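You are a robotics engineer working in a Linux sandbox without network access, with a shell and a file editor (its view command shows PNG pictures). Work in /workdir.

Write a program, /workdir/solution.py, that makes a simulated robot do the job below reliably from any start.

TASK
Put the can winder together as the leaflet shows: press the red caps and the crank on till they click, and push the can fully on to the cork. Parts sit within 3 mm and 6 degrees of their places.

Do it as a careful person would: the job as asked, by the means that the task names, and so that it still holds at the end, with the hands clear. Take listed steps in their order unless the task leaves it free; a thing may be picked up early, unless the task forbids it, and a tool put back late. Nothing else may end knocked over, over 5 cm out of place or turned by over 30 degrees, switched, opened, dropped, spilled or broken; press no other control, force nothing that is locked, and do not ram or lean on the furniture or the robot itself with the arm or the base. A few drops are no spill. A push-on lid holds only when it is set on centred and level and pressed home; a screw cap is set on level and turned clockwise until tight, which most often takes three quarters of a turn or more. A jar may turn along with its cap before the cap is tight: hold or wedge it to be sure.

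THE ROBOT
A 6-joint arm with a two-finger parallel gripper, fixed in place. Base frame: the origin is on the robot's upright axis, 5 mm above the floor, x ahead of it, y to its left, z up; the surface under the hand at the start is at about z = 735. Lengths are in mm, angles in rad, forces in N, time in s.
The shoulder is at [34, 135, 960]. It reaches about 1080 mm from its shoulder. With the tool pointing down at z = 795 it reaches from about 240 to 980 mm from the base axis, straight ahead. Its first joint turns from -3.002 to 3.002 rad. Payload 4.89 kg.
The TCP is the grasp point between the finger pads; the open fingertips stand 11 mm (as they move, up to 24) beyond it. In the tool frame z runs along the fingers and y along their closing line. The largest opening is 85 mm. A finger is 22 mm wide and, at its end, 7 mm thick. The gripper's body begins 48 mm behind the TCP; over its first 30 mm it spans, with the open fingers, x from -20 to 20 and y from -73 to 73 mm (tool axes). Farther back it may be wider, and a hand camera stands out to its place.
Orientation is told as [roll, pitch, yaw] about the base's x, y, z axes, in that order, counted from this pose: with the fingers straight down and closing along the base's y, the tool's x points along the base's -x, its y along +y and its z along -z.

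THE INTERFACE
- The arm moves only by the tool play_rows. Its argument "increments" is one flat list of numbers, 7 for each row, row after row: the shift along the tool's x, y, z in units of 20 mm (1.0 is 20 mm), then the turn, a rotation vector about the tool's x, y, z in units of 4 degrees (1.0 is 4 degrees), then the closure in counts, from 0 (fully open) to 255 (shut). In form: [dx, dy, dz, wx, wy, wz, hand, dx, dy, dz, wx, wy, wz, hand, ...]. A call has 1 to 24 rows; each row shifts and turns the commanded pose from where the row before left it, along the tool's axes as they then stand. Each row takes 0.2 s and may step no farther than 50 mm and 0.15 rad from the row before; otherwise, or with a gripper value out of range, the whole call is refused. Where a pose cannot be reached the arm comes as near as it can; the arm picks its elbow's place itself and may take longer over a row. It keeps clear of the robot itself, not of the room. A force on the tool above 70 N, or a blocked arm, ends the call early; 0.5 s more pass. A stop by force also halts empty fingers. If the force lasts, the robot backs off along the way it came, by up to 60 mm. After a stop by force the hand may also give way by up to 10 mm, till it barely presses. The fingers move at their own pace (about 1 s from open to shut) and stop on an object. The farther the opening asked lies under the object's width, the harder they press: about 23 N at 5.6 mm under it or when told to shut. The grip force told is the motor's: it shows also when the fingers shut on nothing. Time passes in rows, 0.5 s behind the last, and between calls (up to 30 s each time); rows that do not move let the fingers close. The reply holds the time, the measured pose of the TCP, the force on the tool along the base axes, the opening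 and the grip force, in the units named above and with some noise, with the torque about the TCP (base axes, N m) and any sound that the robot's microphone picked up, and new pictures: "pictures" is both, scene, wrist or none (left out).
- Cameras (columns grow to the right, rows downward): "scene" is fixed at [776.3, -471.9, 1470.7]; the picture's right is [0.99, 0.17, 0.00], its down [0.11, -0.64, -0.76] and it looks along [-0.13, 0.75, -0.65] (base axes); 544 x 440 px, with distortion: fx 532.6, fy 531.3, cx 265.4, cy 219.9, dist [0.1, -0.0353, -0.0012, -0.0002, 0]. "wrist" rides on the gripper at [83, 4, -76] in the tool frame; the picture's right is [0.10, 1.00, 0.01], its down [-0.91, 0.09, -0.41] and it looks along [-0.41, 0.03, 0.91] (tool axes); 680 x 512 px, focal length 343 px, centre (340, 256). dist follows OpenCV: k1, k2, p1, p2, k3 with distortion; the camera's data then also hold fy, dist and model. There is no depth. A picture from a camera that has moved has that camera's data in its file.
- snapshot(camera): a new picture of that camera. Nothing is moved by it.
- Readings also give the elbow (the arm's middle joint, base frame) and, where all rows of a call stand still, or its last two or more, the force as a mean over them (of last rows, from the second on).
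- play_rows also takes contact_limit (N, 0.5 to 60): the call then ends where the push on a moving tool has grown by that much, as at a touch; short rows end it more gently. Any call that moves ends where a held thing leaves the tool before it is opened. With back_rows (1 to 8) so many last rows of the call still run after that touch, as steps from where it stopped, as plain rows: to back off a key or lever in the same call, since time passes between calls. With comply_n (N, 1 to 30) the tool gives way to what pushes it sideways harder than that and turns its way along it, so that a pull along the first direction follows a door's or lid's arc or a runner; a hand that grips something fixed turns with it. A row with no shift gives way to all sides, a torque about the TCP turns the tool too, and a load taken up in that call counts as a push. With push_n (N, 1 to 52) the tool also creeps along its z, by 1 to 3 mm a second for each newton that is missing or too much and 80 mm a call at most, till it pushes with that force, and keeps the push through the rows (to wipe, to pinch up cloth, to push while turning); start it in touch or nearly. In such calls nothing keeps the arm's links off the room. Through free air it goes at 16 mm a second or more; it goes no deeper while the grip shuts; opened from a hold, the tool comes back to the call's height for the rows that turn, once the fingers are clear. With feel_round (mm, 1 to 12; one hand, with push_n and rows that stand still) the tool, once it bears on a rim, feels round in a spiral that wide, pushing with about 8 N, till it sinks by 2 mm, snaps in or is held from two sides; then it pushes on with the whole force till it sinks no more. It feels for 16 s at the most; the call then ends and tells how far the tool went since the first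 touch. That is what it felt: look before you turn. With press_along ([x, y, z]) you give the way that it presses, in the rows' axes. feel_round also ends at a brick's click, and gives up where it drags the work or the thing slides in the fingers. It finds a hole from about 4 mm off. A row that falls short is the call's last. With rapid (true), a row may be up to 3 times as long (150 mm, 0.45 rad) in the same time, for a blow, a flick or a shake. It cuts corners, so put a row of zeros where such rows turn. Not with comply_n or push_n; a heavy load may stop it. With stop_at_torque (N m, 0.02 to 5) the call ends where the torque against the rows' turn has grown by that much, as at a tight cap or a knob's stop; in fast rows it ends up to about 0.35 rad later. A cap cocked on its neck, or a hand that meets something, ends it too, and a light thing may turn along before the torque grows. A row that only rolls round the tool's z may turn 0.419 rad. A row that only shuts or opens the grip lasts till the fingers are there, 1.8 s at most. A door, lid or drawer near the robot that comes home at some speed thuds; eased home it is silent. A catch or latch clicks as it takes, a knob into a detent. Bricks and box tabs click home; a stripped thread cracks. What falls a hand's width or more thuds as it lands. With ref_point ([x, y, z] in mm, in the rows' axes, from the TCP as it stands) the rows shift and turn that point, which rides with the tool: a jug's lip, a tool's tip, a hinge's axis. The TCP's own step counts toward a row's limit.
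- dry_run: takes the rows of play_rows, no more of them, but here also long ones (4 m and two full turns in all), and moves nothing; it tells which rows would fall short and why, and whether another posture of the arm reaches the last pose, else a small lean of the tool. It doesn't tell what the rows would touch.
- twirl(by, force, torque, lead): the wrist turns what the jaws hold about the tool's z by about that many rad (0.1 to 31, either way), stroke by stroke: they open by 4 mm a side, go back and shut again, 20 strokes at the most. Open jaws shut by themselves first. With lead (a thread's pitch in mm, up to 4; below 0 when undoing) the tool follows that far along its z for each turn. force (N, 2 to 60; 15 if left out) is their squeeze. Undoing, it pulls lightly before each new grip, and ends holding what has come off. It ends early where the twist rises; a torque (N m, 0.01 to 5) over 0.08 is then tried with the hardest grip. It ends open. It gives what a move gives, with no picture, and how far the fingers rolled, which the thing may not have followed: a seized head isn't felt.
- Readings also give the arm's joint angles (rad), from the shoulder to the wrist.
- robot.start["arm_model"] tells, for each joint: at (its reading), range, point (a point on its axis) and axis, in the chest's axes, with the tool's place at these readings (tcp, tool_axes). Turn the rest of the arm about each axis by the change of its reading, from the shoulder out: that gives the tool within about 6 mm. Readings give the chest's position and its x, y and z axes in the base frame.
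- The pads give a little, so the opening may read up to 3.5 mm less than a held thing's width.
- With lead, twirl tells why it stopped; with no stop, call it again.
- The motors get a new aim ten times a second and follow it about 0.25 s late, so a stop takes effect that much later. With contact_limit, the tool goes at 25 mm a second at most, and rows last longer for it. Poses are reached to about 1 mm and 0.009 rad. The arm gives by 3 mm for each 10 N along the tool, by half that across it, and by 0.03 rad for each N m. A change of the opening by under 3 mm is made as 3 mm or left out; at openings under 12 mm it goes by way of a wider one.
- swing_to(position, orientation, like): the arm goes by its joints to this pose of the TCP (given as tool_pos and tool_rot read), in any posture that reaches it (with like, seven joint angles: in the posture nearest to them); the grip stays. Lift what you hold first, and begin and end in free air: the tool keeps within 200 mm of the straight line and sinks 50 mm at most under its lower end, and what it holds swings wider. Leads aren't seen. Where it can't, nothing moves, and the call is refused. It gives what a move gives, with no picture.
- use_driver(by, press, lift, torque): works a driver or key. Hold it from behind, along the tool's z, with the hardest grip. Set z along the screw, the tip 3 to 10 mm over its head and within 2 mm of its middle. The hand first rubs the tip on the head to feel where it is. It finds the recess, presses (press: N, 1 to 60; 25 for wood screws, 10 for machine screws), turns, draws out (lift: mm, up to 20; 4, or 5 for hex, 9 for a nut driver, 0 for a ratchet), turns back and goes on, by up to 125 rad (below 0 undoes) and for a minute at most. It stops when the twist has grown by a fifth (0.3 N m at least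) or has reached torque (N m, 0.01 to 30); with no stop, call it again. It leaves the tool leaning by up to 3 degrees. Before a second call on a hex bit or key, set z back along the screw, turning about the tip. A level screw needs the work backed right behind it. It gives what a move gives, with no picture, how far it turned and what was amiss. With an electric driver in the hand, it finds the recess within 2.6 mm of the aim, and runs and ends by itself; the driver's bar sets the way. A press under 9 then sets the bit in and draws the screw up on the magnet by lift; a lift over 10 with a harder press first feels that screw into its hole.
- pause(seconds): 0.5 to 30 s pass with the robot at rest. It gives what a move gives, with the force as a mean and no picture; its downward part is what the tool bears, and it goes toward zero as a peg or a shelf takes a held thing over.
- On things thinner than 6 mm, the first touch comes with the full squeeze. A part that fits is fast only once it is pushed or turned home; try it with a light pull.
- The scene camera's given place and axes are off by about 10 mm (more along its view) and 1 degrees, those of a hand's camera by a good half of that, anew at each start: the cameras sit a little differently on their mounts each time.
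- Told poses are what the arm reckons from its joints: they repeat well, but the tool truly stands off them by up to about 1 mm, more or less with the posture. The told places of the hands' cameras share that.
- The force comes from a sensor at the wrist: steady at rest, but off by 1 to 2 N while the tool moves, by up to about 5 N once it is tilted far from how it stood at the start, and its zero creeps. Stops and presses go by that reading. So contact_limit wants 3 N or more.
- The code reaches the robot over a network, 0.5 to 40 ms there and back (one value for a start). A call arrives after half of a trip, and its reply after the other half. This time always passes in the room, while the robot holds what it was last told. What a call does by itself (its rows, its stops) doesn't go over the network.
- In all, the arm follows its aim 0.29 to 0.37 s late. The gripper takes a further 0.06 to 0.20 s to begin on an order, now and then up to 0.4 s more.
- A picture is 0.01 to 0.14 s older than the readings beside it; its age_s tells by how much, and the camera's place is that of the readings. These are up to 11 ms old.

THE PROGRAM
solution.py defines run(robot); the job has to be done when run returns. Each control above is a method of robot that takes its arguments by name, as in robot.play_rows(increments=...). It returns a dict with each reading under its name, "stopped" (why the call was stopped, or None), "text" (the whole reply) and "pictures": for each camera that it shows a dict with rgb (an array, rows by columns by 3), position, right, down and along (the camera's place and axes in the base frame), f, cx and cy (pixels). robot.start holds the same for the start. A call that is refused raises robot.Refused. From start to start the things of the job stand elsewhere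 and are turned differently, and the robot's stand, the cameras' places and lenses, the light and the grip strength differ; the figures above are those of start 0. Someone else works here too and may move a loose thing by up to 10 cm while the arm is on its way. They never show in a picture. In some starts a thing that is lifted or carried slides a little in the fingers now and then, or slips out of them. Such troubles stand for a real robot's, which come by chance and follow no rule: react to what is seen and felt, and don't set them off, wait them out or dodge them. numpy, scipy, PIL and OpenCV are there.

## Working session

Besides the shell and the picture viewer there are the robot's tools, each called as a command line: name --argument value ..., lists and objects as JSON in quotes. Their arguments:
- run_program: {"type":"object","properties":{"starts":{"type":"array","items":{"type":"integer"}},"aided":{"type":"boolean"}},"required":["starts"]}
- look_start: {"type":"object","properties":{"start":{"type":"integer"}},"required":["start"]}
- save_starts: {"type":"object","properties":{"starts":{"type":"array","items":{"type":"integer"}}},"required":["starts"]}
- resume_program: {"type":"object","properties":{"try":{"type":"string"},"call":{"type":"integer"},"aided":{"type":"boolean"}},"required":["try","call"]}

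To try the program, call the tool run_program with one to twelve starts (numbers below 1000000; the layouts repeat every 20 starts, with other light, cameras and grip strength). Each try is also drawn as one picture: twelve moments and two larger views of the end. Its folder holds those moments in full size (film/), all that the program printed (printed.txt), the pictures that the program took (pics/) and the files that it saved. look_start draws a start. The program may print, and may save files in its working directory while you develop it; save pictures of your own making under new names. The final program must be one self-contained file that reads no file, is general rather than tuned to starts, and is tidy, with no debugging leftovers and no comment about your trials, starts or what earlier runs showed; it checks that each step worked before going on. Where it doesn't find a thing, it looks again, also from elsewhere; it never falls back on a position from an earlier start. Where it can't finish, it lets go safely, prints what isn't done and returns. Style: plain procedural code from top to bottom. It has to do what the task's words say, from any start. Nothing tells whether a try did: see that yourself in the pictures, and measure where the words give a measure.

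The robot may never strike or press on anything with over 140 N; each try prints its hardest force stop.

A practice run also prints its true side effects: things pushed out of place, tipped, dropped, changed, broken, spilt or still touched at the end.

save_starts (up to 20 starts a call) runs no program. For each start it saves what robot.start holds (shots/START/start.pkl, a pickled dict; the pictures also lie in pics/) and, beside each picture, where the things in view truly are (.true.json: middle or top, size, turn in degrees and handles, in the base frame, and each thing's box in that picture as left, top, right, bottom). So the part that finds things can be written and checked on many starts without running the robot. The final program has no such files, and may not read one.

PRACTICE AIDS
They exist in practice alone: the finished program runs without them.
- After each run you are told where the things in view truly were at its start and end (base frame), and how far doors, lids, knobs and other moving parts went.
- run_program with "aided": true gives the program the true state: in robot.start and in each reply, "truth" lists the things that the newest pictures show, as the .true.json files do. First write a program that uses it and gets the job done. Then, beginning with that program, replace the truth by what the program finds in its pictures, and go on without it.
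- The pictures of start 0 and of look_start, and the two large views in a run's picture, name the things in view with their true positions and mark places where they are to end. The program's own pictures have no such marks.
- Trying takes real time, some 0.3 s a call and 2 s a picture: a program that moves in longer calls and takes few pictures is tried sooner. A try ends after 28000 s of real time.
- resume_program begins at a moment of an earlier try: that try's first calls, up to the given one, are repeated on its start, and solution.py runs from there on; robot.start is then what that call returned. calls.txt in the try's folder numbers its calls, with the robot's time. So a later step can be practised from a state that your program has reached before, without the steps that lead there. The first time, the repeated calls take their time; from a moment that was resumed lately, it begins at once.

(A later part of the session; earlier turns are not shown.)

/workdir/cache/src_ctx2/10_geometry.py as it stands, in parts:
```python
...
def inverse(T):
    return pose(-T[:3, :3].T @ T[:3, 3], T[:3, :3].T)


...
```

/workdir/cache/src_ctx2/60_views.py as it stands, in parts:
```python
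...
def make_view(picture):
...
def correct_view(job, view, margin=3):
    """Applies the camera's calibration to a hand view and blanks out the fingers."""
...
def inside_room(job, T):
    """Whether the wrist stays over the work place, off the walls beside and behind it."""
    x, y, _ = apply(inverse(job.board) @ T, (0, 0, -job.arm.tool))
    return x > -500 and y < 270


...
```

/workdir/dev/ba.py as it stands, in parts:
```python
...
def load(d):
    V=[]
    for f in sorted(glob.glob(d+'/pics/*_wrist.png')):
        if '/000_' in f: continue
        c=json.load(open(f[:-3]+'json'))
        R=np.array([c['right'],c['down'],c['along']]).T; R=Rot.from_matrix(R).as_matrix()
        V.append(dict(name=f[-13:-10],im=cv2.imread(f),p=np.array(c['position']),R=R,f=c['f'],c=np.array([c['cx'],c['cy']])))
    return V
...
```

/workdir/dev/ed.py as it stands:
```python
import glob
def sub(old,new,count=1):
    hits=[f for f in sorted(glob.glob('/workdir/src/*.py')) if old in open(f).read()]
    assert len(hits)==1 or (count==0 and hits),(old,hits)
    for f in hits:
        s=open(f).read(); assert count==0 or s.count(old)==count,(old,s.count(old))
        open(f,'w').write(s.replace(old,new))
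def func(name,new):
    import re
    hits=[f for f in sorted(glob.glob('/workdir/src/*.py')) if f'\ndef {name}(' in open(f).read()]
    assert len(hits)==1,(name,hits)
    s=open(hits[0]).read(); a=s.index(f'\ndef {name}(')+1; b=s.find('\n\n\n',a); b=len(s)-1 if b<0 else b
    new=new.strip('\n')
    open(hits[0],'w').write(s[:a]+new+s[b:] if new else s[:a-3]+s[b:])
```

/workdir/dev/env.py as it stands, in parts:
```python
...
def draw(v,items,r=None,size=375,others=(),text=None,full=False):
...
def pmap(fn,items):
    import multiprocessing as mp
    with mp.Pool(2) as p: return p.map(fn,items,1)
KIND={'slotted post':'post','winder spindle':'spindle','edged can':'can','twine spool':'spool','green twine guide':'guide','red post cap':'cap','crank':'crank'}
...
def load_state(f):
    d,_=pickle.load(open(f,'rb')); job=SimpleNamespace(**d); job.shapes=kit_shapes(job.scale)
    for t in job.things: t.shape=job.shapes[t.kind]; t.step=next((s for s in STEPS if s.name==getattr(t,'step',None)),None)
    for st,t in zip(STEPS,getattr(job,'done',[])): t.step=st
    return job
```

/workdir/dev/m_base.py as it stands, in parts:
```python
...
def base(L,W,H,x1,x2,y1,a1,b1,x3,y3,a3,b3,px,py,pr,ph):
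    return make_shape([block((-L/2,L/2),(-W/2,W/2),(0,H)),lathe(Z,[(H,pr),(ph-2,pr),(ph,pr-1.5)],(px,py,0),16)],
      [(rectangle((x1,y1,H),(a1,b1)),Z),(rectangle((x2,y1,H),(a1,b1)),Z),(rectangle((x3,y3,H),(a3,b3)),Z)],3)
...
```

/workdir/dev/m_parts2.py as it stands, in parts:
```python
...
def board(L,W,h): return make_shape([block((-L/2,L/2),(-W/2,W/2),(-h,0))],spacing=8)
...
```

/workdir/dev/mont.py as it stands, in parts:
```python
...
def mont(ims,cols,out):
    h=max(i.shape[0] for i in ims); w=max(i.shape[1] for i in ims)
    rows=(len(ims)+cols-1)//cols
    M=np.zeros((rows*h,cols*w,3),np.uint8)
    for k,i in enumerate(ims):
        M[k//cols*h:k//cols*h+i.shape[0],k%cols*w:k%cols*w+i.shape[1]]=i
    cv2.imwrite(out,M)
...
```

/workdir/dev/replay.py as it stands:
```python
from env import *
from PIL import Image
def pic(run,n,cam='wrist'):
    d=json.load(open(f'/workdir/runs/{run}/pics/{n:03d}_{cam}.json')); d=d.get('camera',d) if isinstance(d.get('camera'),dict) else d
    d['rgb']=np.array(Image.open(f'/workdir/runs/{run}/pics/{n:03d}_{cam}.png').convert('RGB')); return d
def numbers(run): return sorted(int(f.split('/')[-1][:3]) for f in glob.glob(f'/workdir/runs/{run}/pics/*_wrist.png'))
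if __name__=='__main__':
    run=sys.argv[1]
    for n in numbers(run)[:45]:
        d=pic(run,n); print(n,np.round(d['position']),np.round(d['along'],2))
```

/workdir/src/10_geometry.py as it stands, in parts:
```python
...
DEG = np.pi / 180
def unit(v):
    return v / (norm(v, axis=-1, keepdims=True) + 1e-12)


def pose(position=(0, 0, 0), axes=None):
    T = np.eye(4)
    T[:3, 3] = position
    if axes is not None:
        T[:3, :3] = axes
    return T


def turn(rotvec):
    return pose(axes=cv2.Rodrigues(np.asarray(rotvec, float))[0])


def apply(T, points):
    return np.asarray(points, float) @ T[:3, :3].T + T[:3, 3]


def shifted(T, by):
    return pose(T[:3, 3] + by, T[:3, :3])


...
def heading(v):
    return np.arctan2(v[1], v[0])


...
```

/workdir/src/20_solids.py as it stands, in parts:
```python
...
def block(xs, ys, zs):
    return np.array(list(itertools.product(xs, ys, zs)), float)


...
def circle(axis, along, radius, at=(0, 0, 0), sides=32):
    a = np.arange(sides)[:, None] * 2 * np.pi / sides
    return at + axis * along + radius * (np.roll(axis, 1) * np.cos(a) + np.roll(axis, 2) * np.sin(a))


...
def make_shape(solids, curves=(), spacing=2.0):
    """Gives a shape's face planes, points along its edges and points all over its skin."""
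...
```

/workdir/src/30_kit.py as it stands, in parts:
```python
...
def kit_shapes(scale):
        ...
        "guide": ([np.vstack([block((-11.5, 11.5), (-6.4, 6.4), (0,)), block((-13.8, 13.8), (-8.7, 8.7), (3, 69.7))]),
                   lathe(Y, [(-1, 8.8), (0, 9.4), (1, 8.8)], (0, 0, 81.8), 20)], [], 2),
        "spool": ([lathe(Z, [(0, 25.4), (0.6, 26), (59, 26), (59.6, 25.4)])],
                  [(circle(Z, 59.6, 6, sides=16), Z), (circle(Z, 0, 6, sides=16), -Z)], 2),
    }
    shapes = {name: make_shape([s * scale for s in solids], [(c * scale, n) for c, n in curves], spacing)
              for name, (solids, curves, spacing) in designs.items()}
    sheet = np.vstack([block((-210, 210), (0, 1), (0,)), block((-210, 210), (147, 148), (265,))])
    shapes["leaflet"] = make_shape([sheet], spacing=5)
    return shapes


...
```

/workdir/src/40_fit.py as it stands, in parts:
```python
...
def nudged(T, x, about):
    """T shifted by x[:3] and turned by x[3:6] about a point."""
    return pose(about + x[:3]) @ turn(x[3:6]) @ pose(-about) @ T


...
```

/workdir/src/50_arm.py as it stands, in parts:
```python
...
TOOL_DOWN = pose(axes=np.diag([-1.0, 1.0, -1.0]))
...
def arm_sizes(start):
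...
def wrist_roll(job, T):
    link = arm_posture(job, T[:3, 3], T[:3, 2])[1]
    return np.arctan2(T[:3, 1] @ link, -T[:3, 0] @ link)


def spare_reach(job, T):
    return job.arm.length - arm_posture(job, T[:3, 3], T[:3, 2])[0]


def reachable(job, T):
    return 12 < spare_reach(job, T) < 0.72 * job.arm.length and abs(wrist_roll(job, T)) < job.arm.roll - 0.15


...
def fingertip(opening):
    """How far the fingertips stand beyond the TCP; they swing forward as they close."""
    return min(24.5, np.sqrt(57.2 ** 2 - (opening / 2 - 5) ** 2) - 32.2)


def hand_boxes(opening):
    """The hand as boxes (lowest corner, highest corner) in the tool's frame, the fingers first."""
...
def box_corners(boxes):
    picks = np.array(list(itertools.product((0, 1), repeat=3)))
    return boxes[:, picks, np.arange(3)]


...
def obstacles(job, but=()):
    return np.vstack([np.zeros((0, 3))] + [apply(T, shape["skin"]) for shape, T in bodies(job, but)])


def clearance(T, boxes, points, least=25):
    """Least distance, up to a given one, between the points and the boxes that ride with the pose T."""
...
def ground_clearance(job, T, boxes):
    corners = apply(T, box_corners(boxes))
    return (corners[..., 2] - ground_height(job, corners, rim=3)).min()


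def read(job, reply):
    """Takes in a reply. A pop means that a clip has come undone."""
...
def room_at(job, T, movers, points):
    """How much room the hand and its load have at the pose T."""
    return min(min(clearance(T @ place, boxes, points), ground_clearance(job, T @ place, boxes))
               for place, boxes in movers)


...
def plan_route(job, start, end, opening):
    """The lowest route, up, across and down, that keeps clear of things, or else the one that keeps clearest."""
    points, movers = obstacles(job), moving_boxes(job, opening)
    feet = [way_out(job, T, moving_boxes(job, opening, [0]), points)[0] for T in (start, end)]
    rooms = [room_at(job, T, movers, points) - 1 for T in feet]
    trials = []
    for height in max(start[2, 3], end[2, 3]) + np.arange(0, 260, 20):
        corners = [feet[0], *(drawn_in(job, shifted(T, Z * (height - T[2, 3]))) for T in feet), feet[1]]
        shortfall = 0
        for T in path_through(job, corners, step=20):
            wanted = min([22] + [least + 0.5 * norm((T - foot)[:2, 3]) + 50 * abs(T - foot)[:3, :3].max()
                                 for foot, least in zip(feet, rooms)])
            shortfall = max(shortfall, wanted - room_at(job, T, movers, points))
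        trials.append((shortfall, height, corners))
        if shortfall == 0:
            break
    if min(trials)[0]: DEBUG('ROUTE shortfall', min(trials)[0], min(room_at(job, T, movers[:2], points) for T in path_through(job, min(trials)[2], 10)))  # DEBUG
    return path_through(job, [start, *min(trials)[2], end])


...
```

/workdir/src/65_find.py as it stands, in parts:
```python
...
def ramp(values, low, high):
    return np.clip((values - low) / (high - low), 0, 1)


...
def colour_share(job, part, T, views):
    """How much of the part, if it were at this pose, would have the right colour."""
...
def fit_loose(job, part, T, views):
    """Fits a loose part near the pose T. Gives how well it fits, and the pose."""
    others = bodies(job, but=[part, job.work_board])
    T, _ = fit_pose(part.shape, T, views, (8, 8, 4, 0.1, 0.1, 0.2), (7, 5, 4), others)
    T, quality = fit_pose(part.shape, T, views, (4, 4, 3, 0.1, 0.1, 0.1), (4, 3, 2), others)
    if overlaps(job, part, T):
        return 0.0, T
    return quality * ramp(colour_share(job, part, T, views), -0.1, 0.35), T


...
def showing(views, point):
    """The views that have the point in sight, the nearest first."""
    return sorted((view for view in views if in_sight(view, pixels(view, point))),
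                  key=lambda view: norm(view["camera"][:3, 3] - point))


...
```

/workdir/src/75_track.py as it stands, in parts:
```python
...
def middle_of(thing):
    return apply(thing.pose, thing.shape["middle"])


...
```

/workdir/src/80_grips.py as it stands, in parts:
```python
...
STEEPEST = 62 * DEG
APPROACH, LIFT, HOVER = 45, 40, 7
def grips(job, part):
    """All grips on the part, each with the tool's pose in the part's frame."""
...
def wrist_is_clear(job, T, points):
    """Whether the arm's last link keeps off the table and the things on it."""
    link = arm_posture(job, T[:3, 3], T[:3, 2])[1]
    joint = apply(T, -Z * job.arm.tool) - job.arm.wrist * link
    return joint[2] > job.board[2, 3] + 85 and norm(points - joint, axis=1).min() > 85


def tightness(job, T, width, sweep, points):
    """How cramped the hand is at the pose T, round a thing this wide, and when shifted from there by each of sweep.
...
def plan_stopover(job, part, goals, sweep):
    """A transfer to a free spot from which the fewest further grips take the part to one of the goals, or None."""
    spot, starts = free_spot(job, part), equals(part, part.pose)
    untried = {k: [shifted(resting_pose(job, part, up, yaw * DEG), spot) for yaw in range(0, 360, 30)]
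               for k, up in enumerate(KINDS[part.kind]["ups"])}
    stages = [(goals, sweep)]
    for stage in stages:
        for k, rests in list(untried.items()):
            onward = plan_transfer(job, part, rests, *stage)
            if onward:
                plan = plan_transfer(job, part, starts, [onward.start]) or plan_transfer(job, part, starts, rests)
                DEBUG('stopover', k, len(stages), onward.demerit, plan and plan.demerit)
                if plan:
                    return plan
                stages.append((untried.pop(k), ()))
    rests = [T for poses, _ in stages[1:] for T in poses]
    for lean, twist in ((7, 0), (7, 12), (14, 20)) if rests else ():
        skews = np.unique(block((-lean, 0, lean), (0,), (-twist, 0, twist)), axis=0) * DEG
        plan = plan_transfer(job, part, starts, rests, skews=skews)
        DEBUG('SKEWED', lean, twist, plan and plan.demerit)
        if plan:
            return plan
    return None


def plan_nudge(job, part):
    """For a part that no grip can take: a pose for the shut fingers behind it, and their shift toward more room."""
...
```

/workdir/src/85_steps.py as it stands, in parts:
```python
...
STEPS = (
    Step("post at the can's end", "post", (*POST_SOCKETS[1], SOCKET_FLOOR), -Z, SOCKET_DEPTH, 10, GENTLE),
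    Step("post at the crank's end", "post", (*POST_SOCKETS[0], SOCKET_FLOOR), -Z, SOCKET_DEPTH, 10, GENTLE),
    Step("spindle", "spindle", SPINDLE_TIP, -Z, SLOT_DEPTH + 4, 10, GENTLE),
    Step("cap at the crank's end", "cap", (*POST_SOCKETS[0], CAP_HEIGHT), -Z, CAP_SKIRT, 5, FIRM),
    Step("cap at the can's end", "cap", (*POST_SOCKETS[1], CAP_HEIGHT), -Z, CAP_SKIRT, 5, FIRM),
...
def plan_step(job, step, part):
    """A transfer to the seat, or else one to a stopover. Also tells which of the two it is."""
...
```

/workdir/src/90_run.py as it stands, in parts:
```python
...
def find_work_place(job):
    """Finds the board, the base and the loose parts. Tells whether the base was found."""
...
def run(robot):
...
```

View /workdir/runs/023_start158/film/02_87s.png

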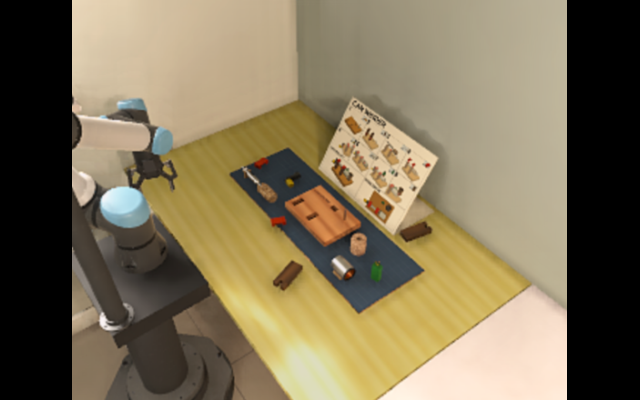

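```bash
cd /workdir/dev && ls ../shots/18; cat >> replay.py <<'E'
def survey_job(run):
    """replays find_work_place from an unaided run's pictures"""
    import env
    st=pickle.load(open('/workdir/shots/0/start.pkl','rb')); N=numbers(run); s=int(run.split('start')[1])
    if os.path.exists(f'/workdir/shots/{s}/start.pkl'): st=pickle.load(open(f'/workdir/shots/{s}/start.pkl','rb'))
    job=SimpleNamespace(robot=SimpleNamespace(start=dict(pictures=dict(scene=pic(run,0,'scene')))),arm=arm_sizes(st),scale=0.965,shapes=kit_shapes(0.965),camera_error=np.eye(4),closure=0,things=[],held=None,clicked=False)
    read(job,st); M=inverse(job.tool)@make_view(st['pictures']['wrist'])['told']
    def view(n,opening=85):
        v=make_view(pic(run,n)); v.update(tool=v['told']@inverse(M),opening=opening); job.tool=job.aim=v['tool']; return correct_view(job,v)
    job.view=view; it=iter(N)
    env.hand_view=lambda job: view(next(it)); env.travel=lambda *a,**k: True
    env.find_work_place(job); return job
E
cat > /tmp/r.py <<'E'
import sys; sys.path.insert(0,'/workdir/dev')
from replay import *
os.environ['V']='1'
job=survey_job('023_start158')
for t in job.things: print(t.kind, None if t.pose is None else middle_of(t))
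E
python3 /tmp/r.py
```

```text
pics
start.pkl
sighting 0.951 [ 628.07 -161.74  726.33] -90.529
sighting 0.951 [ 625.9  -163.87  722.62] -90.536
sighting 0.94 [ 631.07 -169.03  723.46] -90.63
sighting 0.955 [ 626.37 -176.79  729.92] -90.406
sighting 0.899 [ 622.17 -164.78  727.66] -90.636
sighting 0.94 [ 630.49 -164.06  730.97] -90.361
sighting 0.947 [ 616.05 -159.54  729.53] -90.425
sighting 0.915 [ 623.26 -157.39  728.43] -90.563
sighting 0.81 [ 623.04 -168.55  726.1 ] -90.479
calibrate 9 0.926 [-0.02 -1.11  3.27 -7.65] [ 0.56 -0.86  0.58]
leaflet 0.7 [-0.03  2.12  4.51]
search spindle 1 [0.81] [0.81]
search can 1 [0.69] [0.81]
search guide 3 [0.83 0.83 0.39] [0.83]
search cap 3 [0.73 0.73 0.72] [0.73]
search cap 3 [0.74 0.74 0.74] [0.76]
search crank 3 [0.7 0.7 0.7] [0.7]
search spool 1 [0.87] [0.87]
search post 9 [0.87 0.87 0.74 0.47 0.46] [0.87]
search post 9 [0.88 0.88 0.71 0.47 0.46] [0.88]
base [ 619.23 -169.74  780.64]
cradles [ 530.49 -122.5   753.26]
leaflet [ 839.17 -165.87  867.95]
board [ 610.24 -159.91  735.23]
spindle [530.28  94.06 763.55]
can [ 524.43 -394.65  763.52]
guide [ 588.93 -474.05  782.61]
cap [486.69 -98.83 747.76]
cap [610.04 190.97 747.41]
crank [650.23  36.73 751.1 ]
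spool [ 620.98 -354.07  767.57]
post [ 384.27 -298.88  740.56]
post [ 827.41 -411.05  739.17]
```

save_starts --starts '[158]'

```text
shots/158: start.pkl, pics/000_scene.true.json, pics/000_wrist.true.json
```

```bash
cd /workdir/dev && cat >> /tmp/r.py <<'E'
for n in (16,18,20,23,28,29,31,67,70,73,75,81,84):
    v=job.view(n); C=v['camera']; s=C[:3,:3]@unit(Z-0.15*Y)
    print(n,'tool',v['tool'][:3,3],v['tool'][:3,2],'roll %.2f reach %.0f'%(wrist_roll(job,v['tool']),spare_reach(job,v['tool'])),'at200',C[:3,3]+200*s,'at340',C[:3,3]+340*s,'ground',C[:3,3]+s*(745-C[2,2+1])/s[2])
E
python3 /tmp/r.py | tail -40
```

```text
sighting 0.947 [ 616.05 -159.54  729.53] -90.425
sighting 0.966 [ 623.26 -157.34  728.33] -90.553
sighting 0.81 [ 623.04 -168.55  726.1 ] -90.479
calibrate 9 0.942 [-0.02 -1.12  3.27 -7.65] [ 0.56 -0.86  0.57]
leaflet 0.752 [0.12 2.52 4.12]
search spindle 1 [0.81] [0.81]
search can 1 [0.68] [0.81]
search guide 3 [0.83 0.83 0.39] [0.83]
search cap 3 [0.73 0.72 0.72] [0.73]
search cap 3 [0.74 0.74 0.73] [0.76]
search crank 3 [0.7 0.7 0.7] [0.7]
search spool 1 [0.87] [0.87]
search post 9 [0.86 0.86 0.74 0.49 0.49] [0.86]
search post 6 [0.64 0.49 0.49 0.47 0.44] [0.64]
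base [ 619.24 -169.74  780.64]
cradles [ 530.52 -122.5   753.25]
leaflet [ 839.61 -165.92  867.56]
board [ 610.27 -159.91  735.22]
spindle [530.27  94.06 763.56]
can [ 524.39 -394.64  763.56]
guide [ 588.94 -474.05  782.6 ]
cap [486.68 -98.83 747.76]
cap [610.02 190.98 747.4 ]
crank [650.22  36.74 751.1 ]
spool [ 620.98 -354.05  767.57]
post [ 384.26 -298.89  740.57]
post [180.65  73.79 782.4 ]
16 tool [ 228.53   -1.59 1060.66] [ 0.05 -0.02 -1.  ] roll -0.17 reach 478 at200 [226.32   0.65 959.74] at340 [266.35 -39.36 831.69] ground [293.45 -66.44 745.  ]
18 tool [ 227.9     0.53 1060.75] [ 0.05 -0.01 -1.  ] roll -0.17 reach 478 at200 [225.26   3.23 959.84] at340 [265.15 -35.77 831.44] ground [292.   -62.03 745.  ]
20 tool [252.4   47.24 874.48] [-0.25 -0.5  -0.83] roll 2.25 reach 583 at200 [227.81   4.29 786.46] at340 [176.82 -98.25 705.93] ground [201.55 -48.51 745.  ]
23 tool [221.93  21.   900.65] [-0.1  -0.37 -0.92] roll 0.82 reach 633 at200 [204.4  -11.08 806.52] at340 [220.61 -97.4  697.5 ] ground [213.55 -59.79 745.  ]
28 tool [222.04  21.   900.75] [-0.1  -0.37 -0.92] roll 0.82 reach 633 at200 [204.51 -11.07 806.62] at340 [220.74 -97.39 697.6 ] ground [213.69 -59.86 745.  ]
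29 tool [195.82 151.01 867.11] [-0.11 -0.39 -0.91] roll 2.42 reach 586 at200 [183.73 119.69 771.88] at340 [155.79  24.83 672.79] ground [176.15  93.96 745.  ]
31 tool [187.1  158.18 888.54] [-0.06 -0.4  -0.92] roll 2.36 reach 576 at200 [179.6  125.92 793.15] at340 [164.8   28.6  693.61] ground [172.45  78.85 745.  ]
67 tool [262.23  23.83 935.22] [ 0.04 -0.09 -1.  ] roll 0.11 reach 604 at200 [258.27  17.39 834.52] at340 [304.12 -23.61 708.76] ground [290.9 -11.8 745. ]
70 tool [262.54  23.69 935.41] [ 0.04 -0.09 -1.  ] roll 0.10 reach 604 at200 [258.36  17.28 834.72] at340 [304.2  -23.29 708.81] ground [291.02 -11.63 745.  ]
73 tool [179.34 140.25 822.26] [-0.03 -0.87 -0.49] roll -0.40 reach 521 at200 [179.64  48.44 780.24] at340 [175.74 -41.21 672.78] ground [178.36  19.04 745.  ]
75 tool [180.12 128.36 995.58] [-0.29 -0.66 -0.7 ] roll 0.86 reach 455 at200 [143.22  61.78 929.23] at340 [153.34 -34.53 828.13] ground [ 161.67 -113.72  745.  ]
81 tool [143.01  87.53 996.28] [-0.07 -0.27 -0.96] roll 0.15 reach 535 at200 [127.37  57.42 901.17] at340 [167.31  22.94 771.5 ] ground [175.48  15.9  745.  ]
84 tool [142.9   87.61 996.14] [-0.07 -0.26 -0.96] roll 0.12 reach 535 at200 [127.33  58.49 900.71] at340 [167.31  25.89 770.57] ground [175.17  19.48 745.  ]
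```

```bash
cd /workdir/dev && cat > /tmp/r2.py <<'E'
import sys; sys.path.insert(0,'/workdir/dev')
from replay import *
import env
near=[];L=[]
for d in glob.glob('/workdir/shots/*'):
    T=sum((json.load(open(f'{d}/pics/000_{c}.true.json'))['things'] for c in('scene','wrist')),[])
    st=pickle.load(open(d+'/start.pkl','rb')); o=arm_sizes(st).origin
    b=[t for t in T if t['name']=='winder base']; l=[t for t in T if 'leaflet' in t['name']]
    near+=[(round(np.hypot(*(np.array(t['centre'])-o)[:2])),t['name'],d.split('/')[-1]) for t in T if t['name'] in KIND]
    if b and l: L.append((round(b[0]['size'][0]/240,3),l[0]['size']))
print(sorted(set(near))[:8],o); print(sorted(L)[::6])
job=survey_job('023_start158'); views=[job.view(n) for n in numbers('023_start158')[1:10]]
p=job.things[-1]; print(len(showing(views,middle_of(p))),[len(showing(views,middle_of(t))) for t in job.things[4:]])
tent=make_shape([np.vstack([block((-210,210),(0,200),(0,)),block((-210,210),(147,148),(265,))])],spacing=5)
mont([draw(job.view(n),[(tent,job.leaflet.pose@pose((-11,0,0)))],size=680,full=True,text=str(n)) for n in (132,143,144,145)],2,'/workdir/view/a.png')
E
python3 /tmp/r2.py
```

```text
[(427, 'slotted post', '38'), (429, 'slotted post', '18'), (438, 'red post cap', '158'), (438, 'red post cap', '18'), (438, 'red post cap', '38'), (441, 'slotted post', '158'), (454, 'red post cap', '15'), (454, 'red post cap', '35')] [ 59.9   0.  959.9]
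[(0.95, [420.0, 193.0, 265.0])]
0 [4, 6, 5, 7, 4, 7, 6, 3, 0]
```

View /workdir/view/a.png

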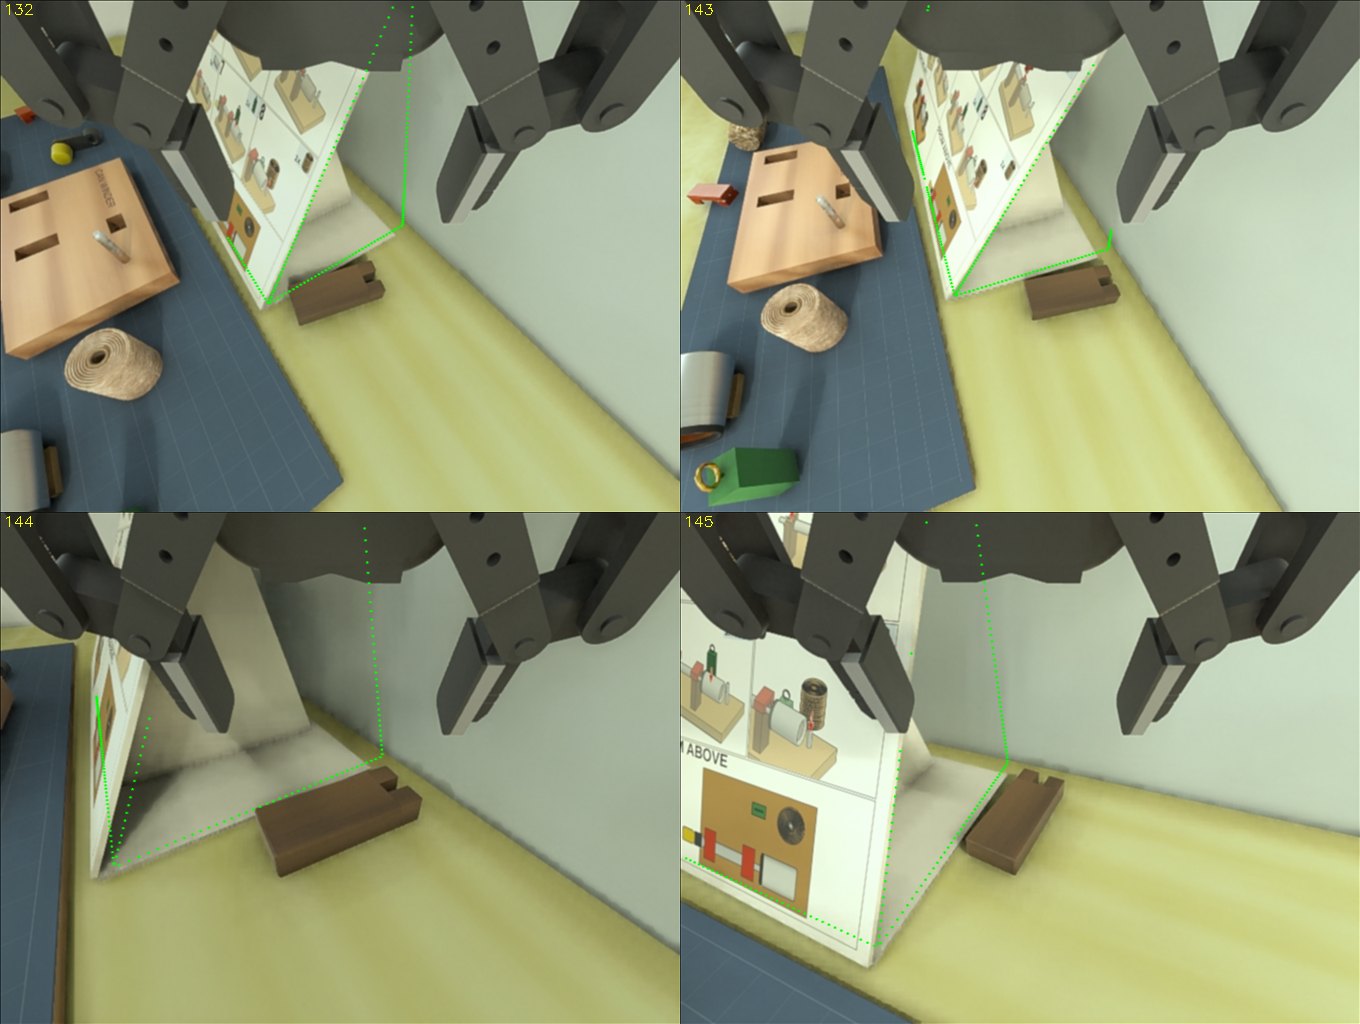

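```bash
cd /workdir && python3 - <<'E'
import sys; sys.path.insert(0,'dev')
from ed import *
sub('''    shapes["leaflet"] = make_shape([sheet], spacing=5)''','''    shapes["leaflet"] = make_shape([sheet, block((-210, 210), (0, 190), (0, 2))], spacing=5)''')
sub('''    """Fits a loose part near the pose T. Gives how well it fits, and the pose."""''','''    """Fits a loose part near the pose T. Gives how sure the fit is, which takes two views, and the pose."""''')
sub('''    return quality * ramp(colour_share(job, part, T, views), -0.1, 0.35), T''','''    sightings = len(showing(views, apply(T, part.shape["middle"])))
    return quality * ramp(sightings, -1.5, 2) * ramp(colour_share(job, part, T, views), -0.1, 0.35), T''')
sub('''            shortfall = max(shortfall, wanted - room_at(job, T, movers, points))''','''            shortfall += (max(0, wanted - room_at(job, T, movers, points)) / max(wanted, 8)) ** 4''')
E
sed -n '/^def refine/,/^def best_placings/p' src/40_fit.py
cat > /tmp/p.py <<'E'
import sys; sys.path.insert(0,'/workdir/dev')
from env import *
import collections
for f in ('/workdir/runs/024_start158/state_40_attempt.pkl','/workdir/runs/024_start58/state_9_attempt.pkl'):
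    f=sorted(glob.glob(f.rsplit('/',1)[0]+'/state_*attempt.pkl'),key=lambda f:int(f.split('_')[-2]))[1 if '158' in f else 0]
    job=load_state(f); job.held=None
    p=max((t for t in job.things if t.kind=='post'),key=lambda t:t.pose[0,3]); points=obstacles(job,but=[p,job.work_board])
    L=inverse(job.leaflet.pose)@p.pose; print(f,'foot',L[:3,3],'top',apply(L,Z*102),'board y of leaflet',(inverse(job.board)@job.leaflet.pose)[1,3])
    C=collections.defaultdict(list)
    for g in grips(job,p):
        T=p.pose@g.tool
        if T[2,2]>-np.cos(STEEPEST): continue
        w=g.width; B=hand_boxes(w)
        why=''.join(c for c,ok in zip('GRIWC',(ground_clearance(job,T,B[:4])>1 and ground_clearance(job,T,B[4:])>5,reachable(job,T),inside_room(job,T),wrist_is_clear(job,T,points),clearance(T,hand_boxes(w+8),points)>1.5)) if not ok)
        if 'G' not in why: C[round(apply(g.tool,Z*(fingertip(w)-6))[2]/10),why].append(round(clearance(T,hand_boxes(w+8),points)))
    for k in sorted(C): print(k,len(C[k]),max(C[k]))
E
python3 /tmp/p.py
```

```text
def refine(shape, views, placing, spread, reaches, others=()):
    """Finds the parameters x for which placing(x, view) lays the shape's edges on those of the pictures.

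    x is expected near zero, within spread. Also gives the share of the edges that are matched."""
    spread = np.asarray(spread, float)
    x = np.zeros(len(spread))
    for reach in reaches:
        matches = [match_edges(shape, placing(x, view), view, others, reach) for view in views]
        matches = [m for m in matches if m]
        if not matches:
            return x, 0.0

        def misses(x):
            gaps = [project(m["view"], apply(placing(x, m["view"]), m["points"])) - m["found"] for m in matches]
            return (np.vstack(gaps) * normal).sum(1)

        normal, clarity, outline, weights = (np.concatenate([m[key] for m in matches])
                                             for key in ("normal", "clarity", "outline", "weights"))
        miss = misses(x)
        J = np.array([(misses(x + step) - miss) / 1e-5 for step in np.eye(len(x)) * 1e-5]).T
        for width in (reach, reach / 2, reach / 4, reach / 4):
            w = 0.2 * weights * clarity / (1 + (miss / width) ** 2) ** 2
            step = -np.linalg.solve(J.T @ (J * w[:, None]) + np.diag(spread ** -2), J.T @ (w * miss) + x / spread ** 2)
            x, miss = x + step, miss + J @ step
    counts = weights * np.where(outline, 1, 0.3)
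    return x, (counts * clarity * np.exp(-(miss / 1.2) ** 2)).sum() / (counts.sum() + 2)


def nudged(T, x, about):
    """T shifted by x[:3] and turned by x[3:6] about a point."""
    return pose(about + x[:3]) @ turn(x[3:6]) @ pose(-about) @ T


def scaling(factor):
    return np.diag([factor, factor, factor, 1.0])


def fit_pose(shape, T, views, spread, reaches=(6, 4, 2.5, 2), others=(), axes=np.eye(4)):
    """The pose near T that fits the views best, and how well. The spread holds along and about the given axes."""
    middle, frame = apply(T, shape["middle"]), np.kron(np.eye(2), axes[:3, :3])
    x, quality = refine(shape, views, lambda x, view: inverse(view["camera"]) @ nudged(T, frame @ x, middle),
                        spread, reaches, others)
    return nudged(T, frame @ x, middle), quality


def edge_maps(view, shrink):
    """For eight directions, how clearly an edge runs through or near each pixel of the shrunken picture."""
    if ("edges", shrink) not in view and "layers" in view:
        view["edges", shrink] = np.min([edge_maps(layer, shrink) for layer in view["layers"]], axis=0)
    if ("edges", shrink) not in view:
        small = cv2.resize(view["tones"], None, fx=1 / shrink, fy=1 / shrink, interpolation=cv2.INTER_AREA)
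        du, dv = (cv2.Sobel(small, -1, *order, scale=0.25) for order in ((1, 0), (0, 1)))
        uu, vv, uv = (du * du).sum(2), (dv * dv).sum(2), (du * dv).sum(2)
        direction, clarity = 0.5 * np.arctan2(2 * uv, uu - vv), (uu + vv) / (uu + vv + 22 ** 2)
        maps = [clarity * np.cos(direction - k * np.pi / 8) ** 10 for k in range(8)]
        maps = [cv2.GaussianBlur(cv2.dilate(m, np.ones((3, 3))), (0, 0), 1.0) for m in maps]
        view["edges", shrink] = np.array(maps, np.float16)
    return view["edges", shrink]


def rate_shifts(shape, T, shifts, views, others=(), tint=None):
    """For each shift of the pose T, how well the shape's edges, and its colour if given, agree with the views."""
    total, weight = np.zeros(len(shifts)), np.full(len(shifts), 10.0)
    for view in views:
        to_camera = inverse(view["camera"]) @ T
        chosen, outline = visible_edges(shape, to_camera, view, others, anywhere=True)
        if len(chosen) < 5:
            continue
        length = np.cumsum(shape["weights"][chosen] * np.where(outline, 1, 0.5))
        picks = np.searchsorted(length, np.linspace(0, length[-1], 60, endpoint=False))
        chosen, outline = chosen[picks], outline[picks]
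        points = apply(to_camera, shape["points"][chosen])
        along, outward = (project(view, points + 0.2 * v[chosen] @ to_camera[:3, :3].T) - project(view, points)
                          for v in (shape["tangents"], shape["first"] + shape["second"]))
        normal = unit(along)[:, ::-1] * [-1, 1]
        normal *= np.where((normal * outward).sum(1) < 0, -1, 1)[:, None]
        uv = project(view, points + (shifts @ view["camera"][:3, :3])[:, None])
        shrink = int(2 ** np.clip(np.round(np.log2(1.3 * view["f"] / points[:, 2].mean())), 0, 2))
        maps = edge_maps(view, shrink)
        u, v = np.clip((uv + 0.5) // shrink, 0, np.array(maps.shape[:0:-1]) - 1).astype(int).transpose(2, 0, 1)
        merit = maps[np.round(heading(normal.T) * 8 / np.pi).astype(int) % 8, v, u].astype(float)
        if tint is not None:
            within, without = (sample(tint(view), uv + side * 3 * shrink * normal) for side in (-1, 1))
            merit = merit * (0.3 + 0.7 * within) + 0.5 * (within - outline * without)
        seen = in_sight(view, uv)
        total, weight = total + (merit * seen).sum(1), weight + seen.sum(1)
    return total / weight


def best_placings(shape, poses, radius, views, others=(), tint=None, keep=1, axes=np.eye(4)):
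/workdir/runs/024_start158/state_32_attempt.pkl foot [236.19  17.31   4.99] top [254.95 117.56   5.03] board y of leaflet 155.388412749361
(1, 'C') 2 0
(2, 'C') 49 0
(2, 'RIC') 6 0
(2, 'RIW') 5 4
(2, 'RIWC') 6 0
(5, 'C') 10 0
(5, 'WC') 1 0
(6, 'C') 34 0
(6, 'RIC') 6 0
(6, 'RIW') 11 7
(6, 'RIWC') 6 0
(8, 'C') 32 0
(8, 'RIC') 6 0
(8, 'RIWC') 4 0
(8, 'WC') 1 0
(9, 'RIW') 9 10
(9, 'RIWC') 8 0
/workdir/runs/024_start58/state_9_attempt.pkl foot [242.97  32.25   9.34] top [279.77 127.38   9.24] board y of leaflet 158.14510210147034
(1, 'C') 1 0
(1, 'WC') 2 0
(2, 'C') 46 0
(2, 'RC') 2 0
(2, 'RI') 2 11
(2, 'RIC') 10 0
(2, 'RIW') 7 14
(2, 'RIWC') 8 0
(5, 'C') 11 0
(5, 'RWC') 4 0
(6, 'C') 28 0
(6, 'RI') 4 23
(6, 'RIC') 8 0
(6, 'RIW') 17 25
(6, 'RIWC') 8 1
(8, 'C') 28 0
(8, 'RC') 9 0
(8, 'RIC') 6 1
(8, 'RIW') 2 24
(8, 'RIWC') 4 1
(8, 'RWC') 4 0
(9, 'RI') 9 25
(9, 'RIW') 10 25
(9, 'RIWC') 4 1
```

save_starts --starts '[1018,1038,1058,1078,1098,1118,1138,1158,1178,1198,1218,1238,1258,1278,1298,1318,1338,1358,1378,1398]'

```text
shots/1018: start.pkl, pics/000_scene.true.json, pics/000_wrist.true.json
shots/1038: start.pkl, pics/000_scene.true.json, pics/000_wrist.true.json
shots/1058: start.pkl, pics/000_scene.true.json, pics/000_wrist.true.json
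shots/1078: start.pkl, pics/000_scene.true.json, pics/000_wrist.true.json
shots/1098: start.pkl, pics/000_scene.true.json, pics/000_wrist.true.json
shots/1118: start.pkl, pics/000_scene.true.json, pics/000_wrist.true.json
shots/1138: start.pkl, pics/000_scene.true.json, pics/000_wrist.true.json
shots/1158: start.pkl, pics/000_scene.true.json, pics/000_wrist.true.json
shots/1178: start.pkl, pics/000_scene.true.json, pics/000_wrist.true.json
shots/1198: start.pkl, pics/000_scene.true.json, pics/000_wrist.true.json
shots/1218: start.pkl, pics/000_scene.true.json, pics/000_wrist.true.json
shots/1238: start.pkl, pics/000_scene.true.json, pics/000_wrist.true.json
shots/1258: start.pkl, pics/000_scene.true.json, pics/000_wrist.true.json
shots/1278: start.pkl, pics/000_scene.true.json, pics/000_wrist.true.json
shots/1298: start.pkl, pics/000_scene.true.json, pics/000_wrist.true.json
shots/1318: start.pkl, pics/000_scene.true.json, pics/000_wrist.true.json
shots/1338: start.pkl, pics/000_scene.true.json, pics/000_wrist.true.json
shots/1358: start.pkl, pics/000_scene.true.json, pics/000_wrist.true.json
shots/1378: start.pkl, pics/000_scene.true.json, pics/000_wrist.true.json
shots/1398: start.pkl, pics/000_scene.true.json, pics/000_wrist.true.json
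```

```bash
cd /workdir && cat > /tmp/l.py <<'E'
import glob,json,numpy as np
for d in sorted(glob.glob('shots/*'),key=lambda d:(int(d[6:])%20,int(d[6:]))):
    T=sum((json.load(open(f'{d}/pics/000_{c}.true.json'))['things'] for c in('scene','wrist')),[])
    b=[t for t in T if t['name']=='winder base']
    if not b: continue
    a=np.radians(b[0]['yaw']); R=np.array([[np.cos(a),-np.sin(a)],[np.sin(a),np.cos(a)]])
    S={(t['name'].split()[-1],*((np.array(t['centre'][:2])-b[0]['centre'][:2])@R+10).round().astype(int).tolist(),round(t['yaw']-b[0]['yaw']),round(np.hypot(*t['centre'][:2]))) for t in T if t['name'].split()[-1] in('post','cap','crank','guide','spool')}
    S=[s for s in S if s[2]>120 or s[4]>900]
    if S: print(d[6:],*S)
E
python3 /tmp/l.py | tr -d "',"
```

```text
0 (post 410 7 -126 975)
20 (post 410 7 -126 975)
1 (cap -334 121 159 841)
21 (cap -333 122 159 841)
23 (post 475 16 45 1045) (guide 360 -35 64 928)
6 (post 365 63 87 995) (spool 228 50 -70 914) (post 397 2 -56 965)
11 (cap -279 132 54 820)
12 (post 299 122 -81 1004) (guide 341 -30 183 905) (cap -257 146 -78 880) (post 236 86 -42 941)
32 (post 299 122 -81 1004) (guide 341 -30 183 905) (post 236 86 -42 941) (cap -257 145 -81 878)
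13 (post 372 -1 123 922) (cap -234 131 27 787)
16 (cap -253 143 226 873) (post 344 100 -12 1035) (guide 307 -32 -96 908)
18 (post 256 220 99 927)
38 (post 264 236 99 945)
158 (post 247 221 68 923)
1018 (post 254 223 83 928)
1038 (post 253 222 82 927)
1058 (post 250 219 90 923)
1098 (post 263 227 44 936)
1158 (post 263 228 81 937)
1178 (post 256 223 53 929)
1198 (post 267 237 56 946)
1218 (post 251 221 94 925)
1238 (post 266 227 26 937)
1258 (post 249 219 53 923)
1278 (post 255 222 66 928)
1298 (post 256 231 110 936)
1318 (post 250 222 73 926)
1338 (post 258 228 102 935)
1358 (post 265 229 112 939)
1378 (post 253 223 38 928)
1398 (post 249 218 60 922)
39 (post 361 -7 -127 909)
```

```bash
cd /workdir && python3 - <<'E'
import sys; sys.path.insert(0,'dev')
from ed import *
sub('((7, 0), (7, 12), (14, 20))','((7, 0), (11, 0), (7, 10), (11, 10), (14, 20))')
E
cat > dev/t_18.py <<'E'
from env import *
import env
P=[(256,220,99),(264,236,99),(247,221,68),(254,223,83),(250,219,90),(263,227,44),(263,228,81),(256,223,53),(267,237,56),(266,227,26),(249,219,53),(255,222,66),(256,231,110),(250,222,73),(265,229,112),(253,223,38),(249,218,60),(251,221,94)]
def case(k):
    job=load_state('/workdir/runs/024_start158/state_32_attempt.pkl'); job.held=None
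    p=max((t for t in job.things if t.kind=='post'),key=lambda t:t.pose[0,3]); x,y,a=P[k]
    p.pose=nudged(p.pose,np.r_[job.base.pose[:3,:3]@(x-247,y-221,0),0,0,(a-68)*DEG],middle_of(p))
    return job,p
def one(k):
    job,p=case(k); L=[]; env.DEBUG=lambda *a:L.append(a); t=time.time()
    plan,direct=plan_step(job,STEPS[1],p); r=f'{P[k]} {time.time()-t:.0f}s {direct} '+str([a[1:3] for a in L if a[0]=='SKEWED'][-1:])
    if plan:
        T=plan.start@plan.grip.tool; tips=apply(T,box_corners(hand_boxes(plan.grip.width)[:2]))[...,2].min(1)-(job.board[2,3]-8.5)
        r+=f' dem {plan.demerit:.1f} tips {tips} open {plan.opening:.0f} tilt {np.degrees(np.arccos(-T[2,2])):.0f}'
    else: r+=' NONE'
    if len(sys.argv)>1:
        t=time.time(); n=plan_nudge(job,p); r+=f' nudge {time.time()-t:.0f}s '+(str((n[1]@job.board[:3,:3]).round())+str(n[0][:3,2]@job.board[:3,:3]) if n else 'None')
    print(r,flush=True)
if __name__=='__main__': pmap(one,range(len(P)))
E
cd dev; timeout 570 python3 t_18.py n
```

```text
(264, 236, 99) 2s False [] dem 7.9 tips [2.18 2.18] open 60 tilt 22 nudge 1s [55. 33.  0.][-0.34  0.55 -0.77]
(256, 220, 99) 2s False [] dem 8.3 tips [3.44 3.44] open 50 tilt 15 nudge 1s [31. 56.  0.][-0.1   0.33 -0.94]
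(254, 223, 83) 2s False [] dem 16.8 tips [1.98 1.98] open 50 tilt 45 nudge 1s [18. 74.  0.][-0.33  0.08 -0.94]
(250, 219, 90) 2s False [] dem 12.7 tips [4.5 4.5] open 50 tilt 30 nudge 1s [15. 62.  0.][-0.34  0.55 -0.77]
(247, 221, 68) 10s False [(14, 20)] dem 5.9 tips [13.19  1.39] open 60 tilt 14 nudge 1s [15. 62.  0.][-0.62  0.15 -0.77]
(263, 227, 44) 5s False [(7, 0)] dem 3.9 tips [9.79 3.77] open 60 tilt 10 nudge 1s [ 67. -36.  -0.][-0.56  0.31 -0.77]
(263, 228, 81) 2s False [] dem 11.5 tips [4.49 4.49] open 50 tilt 22 nudge 1s [44. 46.  0.][-0.47  0.44 -0.77]
(256, 223, 53) 5s False [(7, 0)] dem 4.2 tips [8.25 2.18] open 60 tilt 7 nudge 1s [ 67. -36.  -0.][-0.56  0.31 -0.77]
(267, 237, 56) 6s False [(7, 0)] dem 3.9 tips [9.79 3.77] open 60 tilt 10 nudge 0s [ 67. -36.  -0.][-0.56  0.31 -0.77]
(266, 227, 26) 3s False [] dem 8.5 tips [8.7 8.7] open 60 tilt 0 nudge 1s [ 55. -52.  -0.][-0.47  0.44 -0.77]
(249, 219, 53) 6s False [(7, 0)] dem 8.8 tips [8.25 2.18] open 60 tilt 7 nudge 1s [36. 67.  0.][-0.18  0.62 -0.77]
(256, 231, 110) 2s False [] dem 7.0 tips [3.44 3.44] open 60 tilt 15 nudge 1s [55. 33.  0.][-0.34  0.55 -0.77]
(255, 222, 66) 8s False [(7, 10)] dem 6.1 tips [8.12 2.08] open 60 tilt 7 nudge 1s [36. 67.  0.][-0.18  0.62 -0.77]
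(265, 229, 112) 2s False [] dem 5.7 tips [2.7 2.7] open 60 tilt 0 nudge 0s [61. 18.  0.][-0.56  0.31 -0.77]
(253, 223, 38) 5s False [(7, 0)] dem 5.1 tips [8.25 2.18] open 60 tilt 7 nudge 1s [ 55. -52.  -0.][-0.47  0.44 -0.77]
(250, 222, 73) 11s False [(14, 20)] NONE nudge 1s [15. 62.  0.][-0.62  0.15 -0.77]
(251, 221, 94) 2s False [] dem 11.1 tips [4.5 4.5] open 60 tilt 30 nudge 1s [18. 74.  0.][-0.33  0.08 -0.94]
(249, 218, 60) 6s False [(11, 0)] dem 10.0 tips [12.68  3.19] open 60 tilt 11 nudge 1s [15. 62.  0.][-0.34  0.55 -0.77]
```

```bash
cd /workdir && python3 - <<'E'
import sys; sys.path.insert(0,'dev')
from ed import *
func('plan_nudge','''
def plan_nudge(job, part):
    """For a part that no grip can take: a pose for the shut fingers behind it, and their shift toward more room."""
    points = obstacles(job, but=[part, job.work_board])
    skin, middle = apply(part.pose, part.shape["skin"]), middle_of(part)
    standing = points[points[:, 2] > skin[:, 2].min() + 3]
    walls, floor_plan = KDTree(obstacles(job, but=[part])), KDTree(standing[:, :2])
    core, pushes = middle + 0.6 * (skin - middle), []
    for way in circle(Z, 0, 1, sides=24):
        lengths = itertools.takewhile(lambda by: walls.query(core + way * by)[0].min() > 3, range(5, 61, 5))
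        length = max(lengths, default=0)
        above = shifted(TOOL_DOWN, middle + way * length)
        room = floor_plan.query((skin + way * length)[:, :2])[0].clip(0, 80).mean()
        if length > 10 and inside_room(job, shifted(above, way * part.shape["radius"])):
            pushes.append((room + min(0, spare_reach(job, above)), length, way))
    for _, length, way in sorted(pushes, key=lambda push: -push[0]):
        in_line = skin[abs((skin - middle) @ np.cross(Z, way)) < 15]
        rear = np.r_[middle[:2], skin[:, 2].min() + 5] + way * ((in_line - middle) @ way).min()
        for lean, toward, roll, back in itertools.product((0, 20, 35, 50), range(16), range(4), (14, 26)):
            T = pose(rear - way * back + Z * 10 * np.sin(lean * DEG)) @ turn(Z * (heading(way) + toward * np.pi / 8))
            T = T @ turn(-Y * lean * DEG) @ turn(Z * roll * np.pi / 2) @ TOOL_DOWN @ pose(-Z * fingertip(0))
            shift = way * (length + back - 10)
            if (tightness(job, T, 0, [shift, shift / 2, -T[:3, 2] * APPROACH], points)[0] < np.inf
                    and clearance(T, hand_boxes(0), skin) > 2 and reachable(job, shifted(T, shift))):
                return T, shift
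    return None
''')
E
cd dev; sed -i 's/plan,direct=plan_step(job,STEPS\[1\],p)/plan,direct=plan_step(job,STEPS[1],p) if sys.argv[-1]!="only" else (None,0)/' t_18.py; timeout 570 python3 t_18.py only
```

```text
(264, 236, 99) 0s 0 [] NONE nudge 1s [ 40. -65.  -0.][-0.46  0.34 -0.82]
(256, 220, 99) 0s 0 [] NONE nudge 2s [ 22. -73.  -0.][-0.36  0.45 -0.82]
(247, 221, 68) 0s 0 [] NONE nudge 2s [  2. -76.  -0.][-0.42  0.4  -0.82]
(254, 223, 83) 0s 0 [] NONE nudge 2s [  2. -76.  -0.][-0.42  0.4  -0.82]
(263, 227, 44) 0s 0 [] NONE nudge 1s [ 67. -36.  -0.][-0.5   0.27 -0.82]
(250, 219, 90) 0s 0 [] NONE nudge 2s [  2. -76.  -0.][-0.25  0.24 -0.94]
(263, 228, 81) 0s 0 [] NONE nudge 0s [ 67. -36.  -0.][-0.5   0.27 -0.82]
(267, 237, 56) 0s 0 [] NONE nudge 1s [ 74. -18.  -0.][-0.46  0.34 -0.82]
(256, 223, 53) 0s 0 [] NONE nudge 2s [ 40. -65.  -0.][-0.46  0.34 -0.82]
(266, 227, 26) 0s 0 [] NONE nudge 1s [ 67. -36.  -0.][-0.5   0.27 -0.82]
(249, 219, 53) 0s 0 [] NONE nudge 1s [ 55. -52.  -0.][-0.54  0.21 -0.82]
(256, 231, 110) 0s 0 [] NONE nudge 1s [ 40. -65.  -0.][-0.46  0.34 -0.82]
(255, 222, 66) 0s 0 [] NONE nudge 2s [  2. -76.  -0.][-0.42  0.4  -0.82]
(265, 229, 112) 0s 0 [] NONE nudge 1s [ 40. -65.  -0.][-0.46  0.34 -0.82]
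(250, 222, 73) 0s 0 [] NONE nudge 2s [  2. -76.  -0.][-0.42  0.4  -0.82]
(253, 223, 38) 0s 0 [] NONE nudge 1s [ 55. -52.  -0.][-0.42  0.4  -0.82]
(249, 218, 60) 0s 0 [] NONE nudge 1s [ 55. -52.  -0.][-0.54  0.21 -0.82]
(251, 221, 94) 0s 0 [] NONE nudge 2s [  2. -76.  -0.][-0.42  0.4  -0.82]
```

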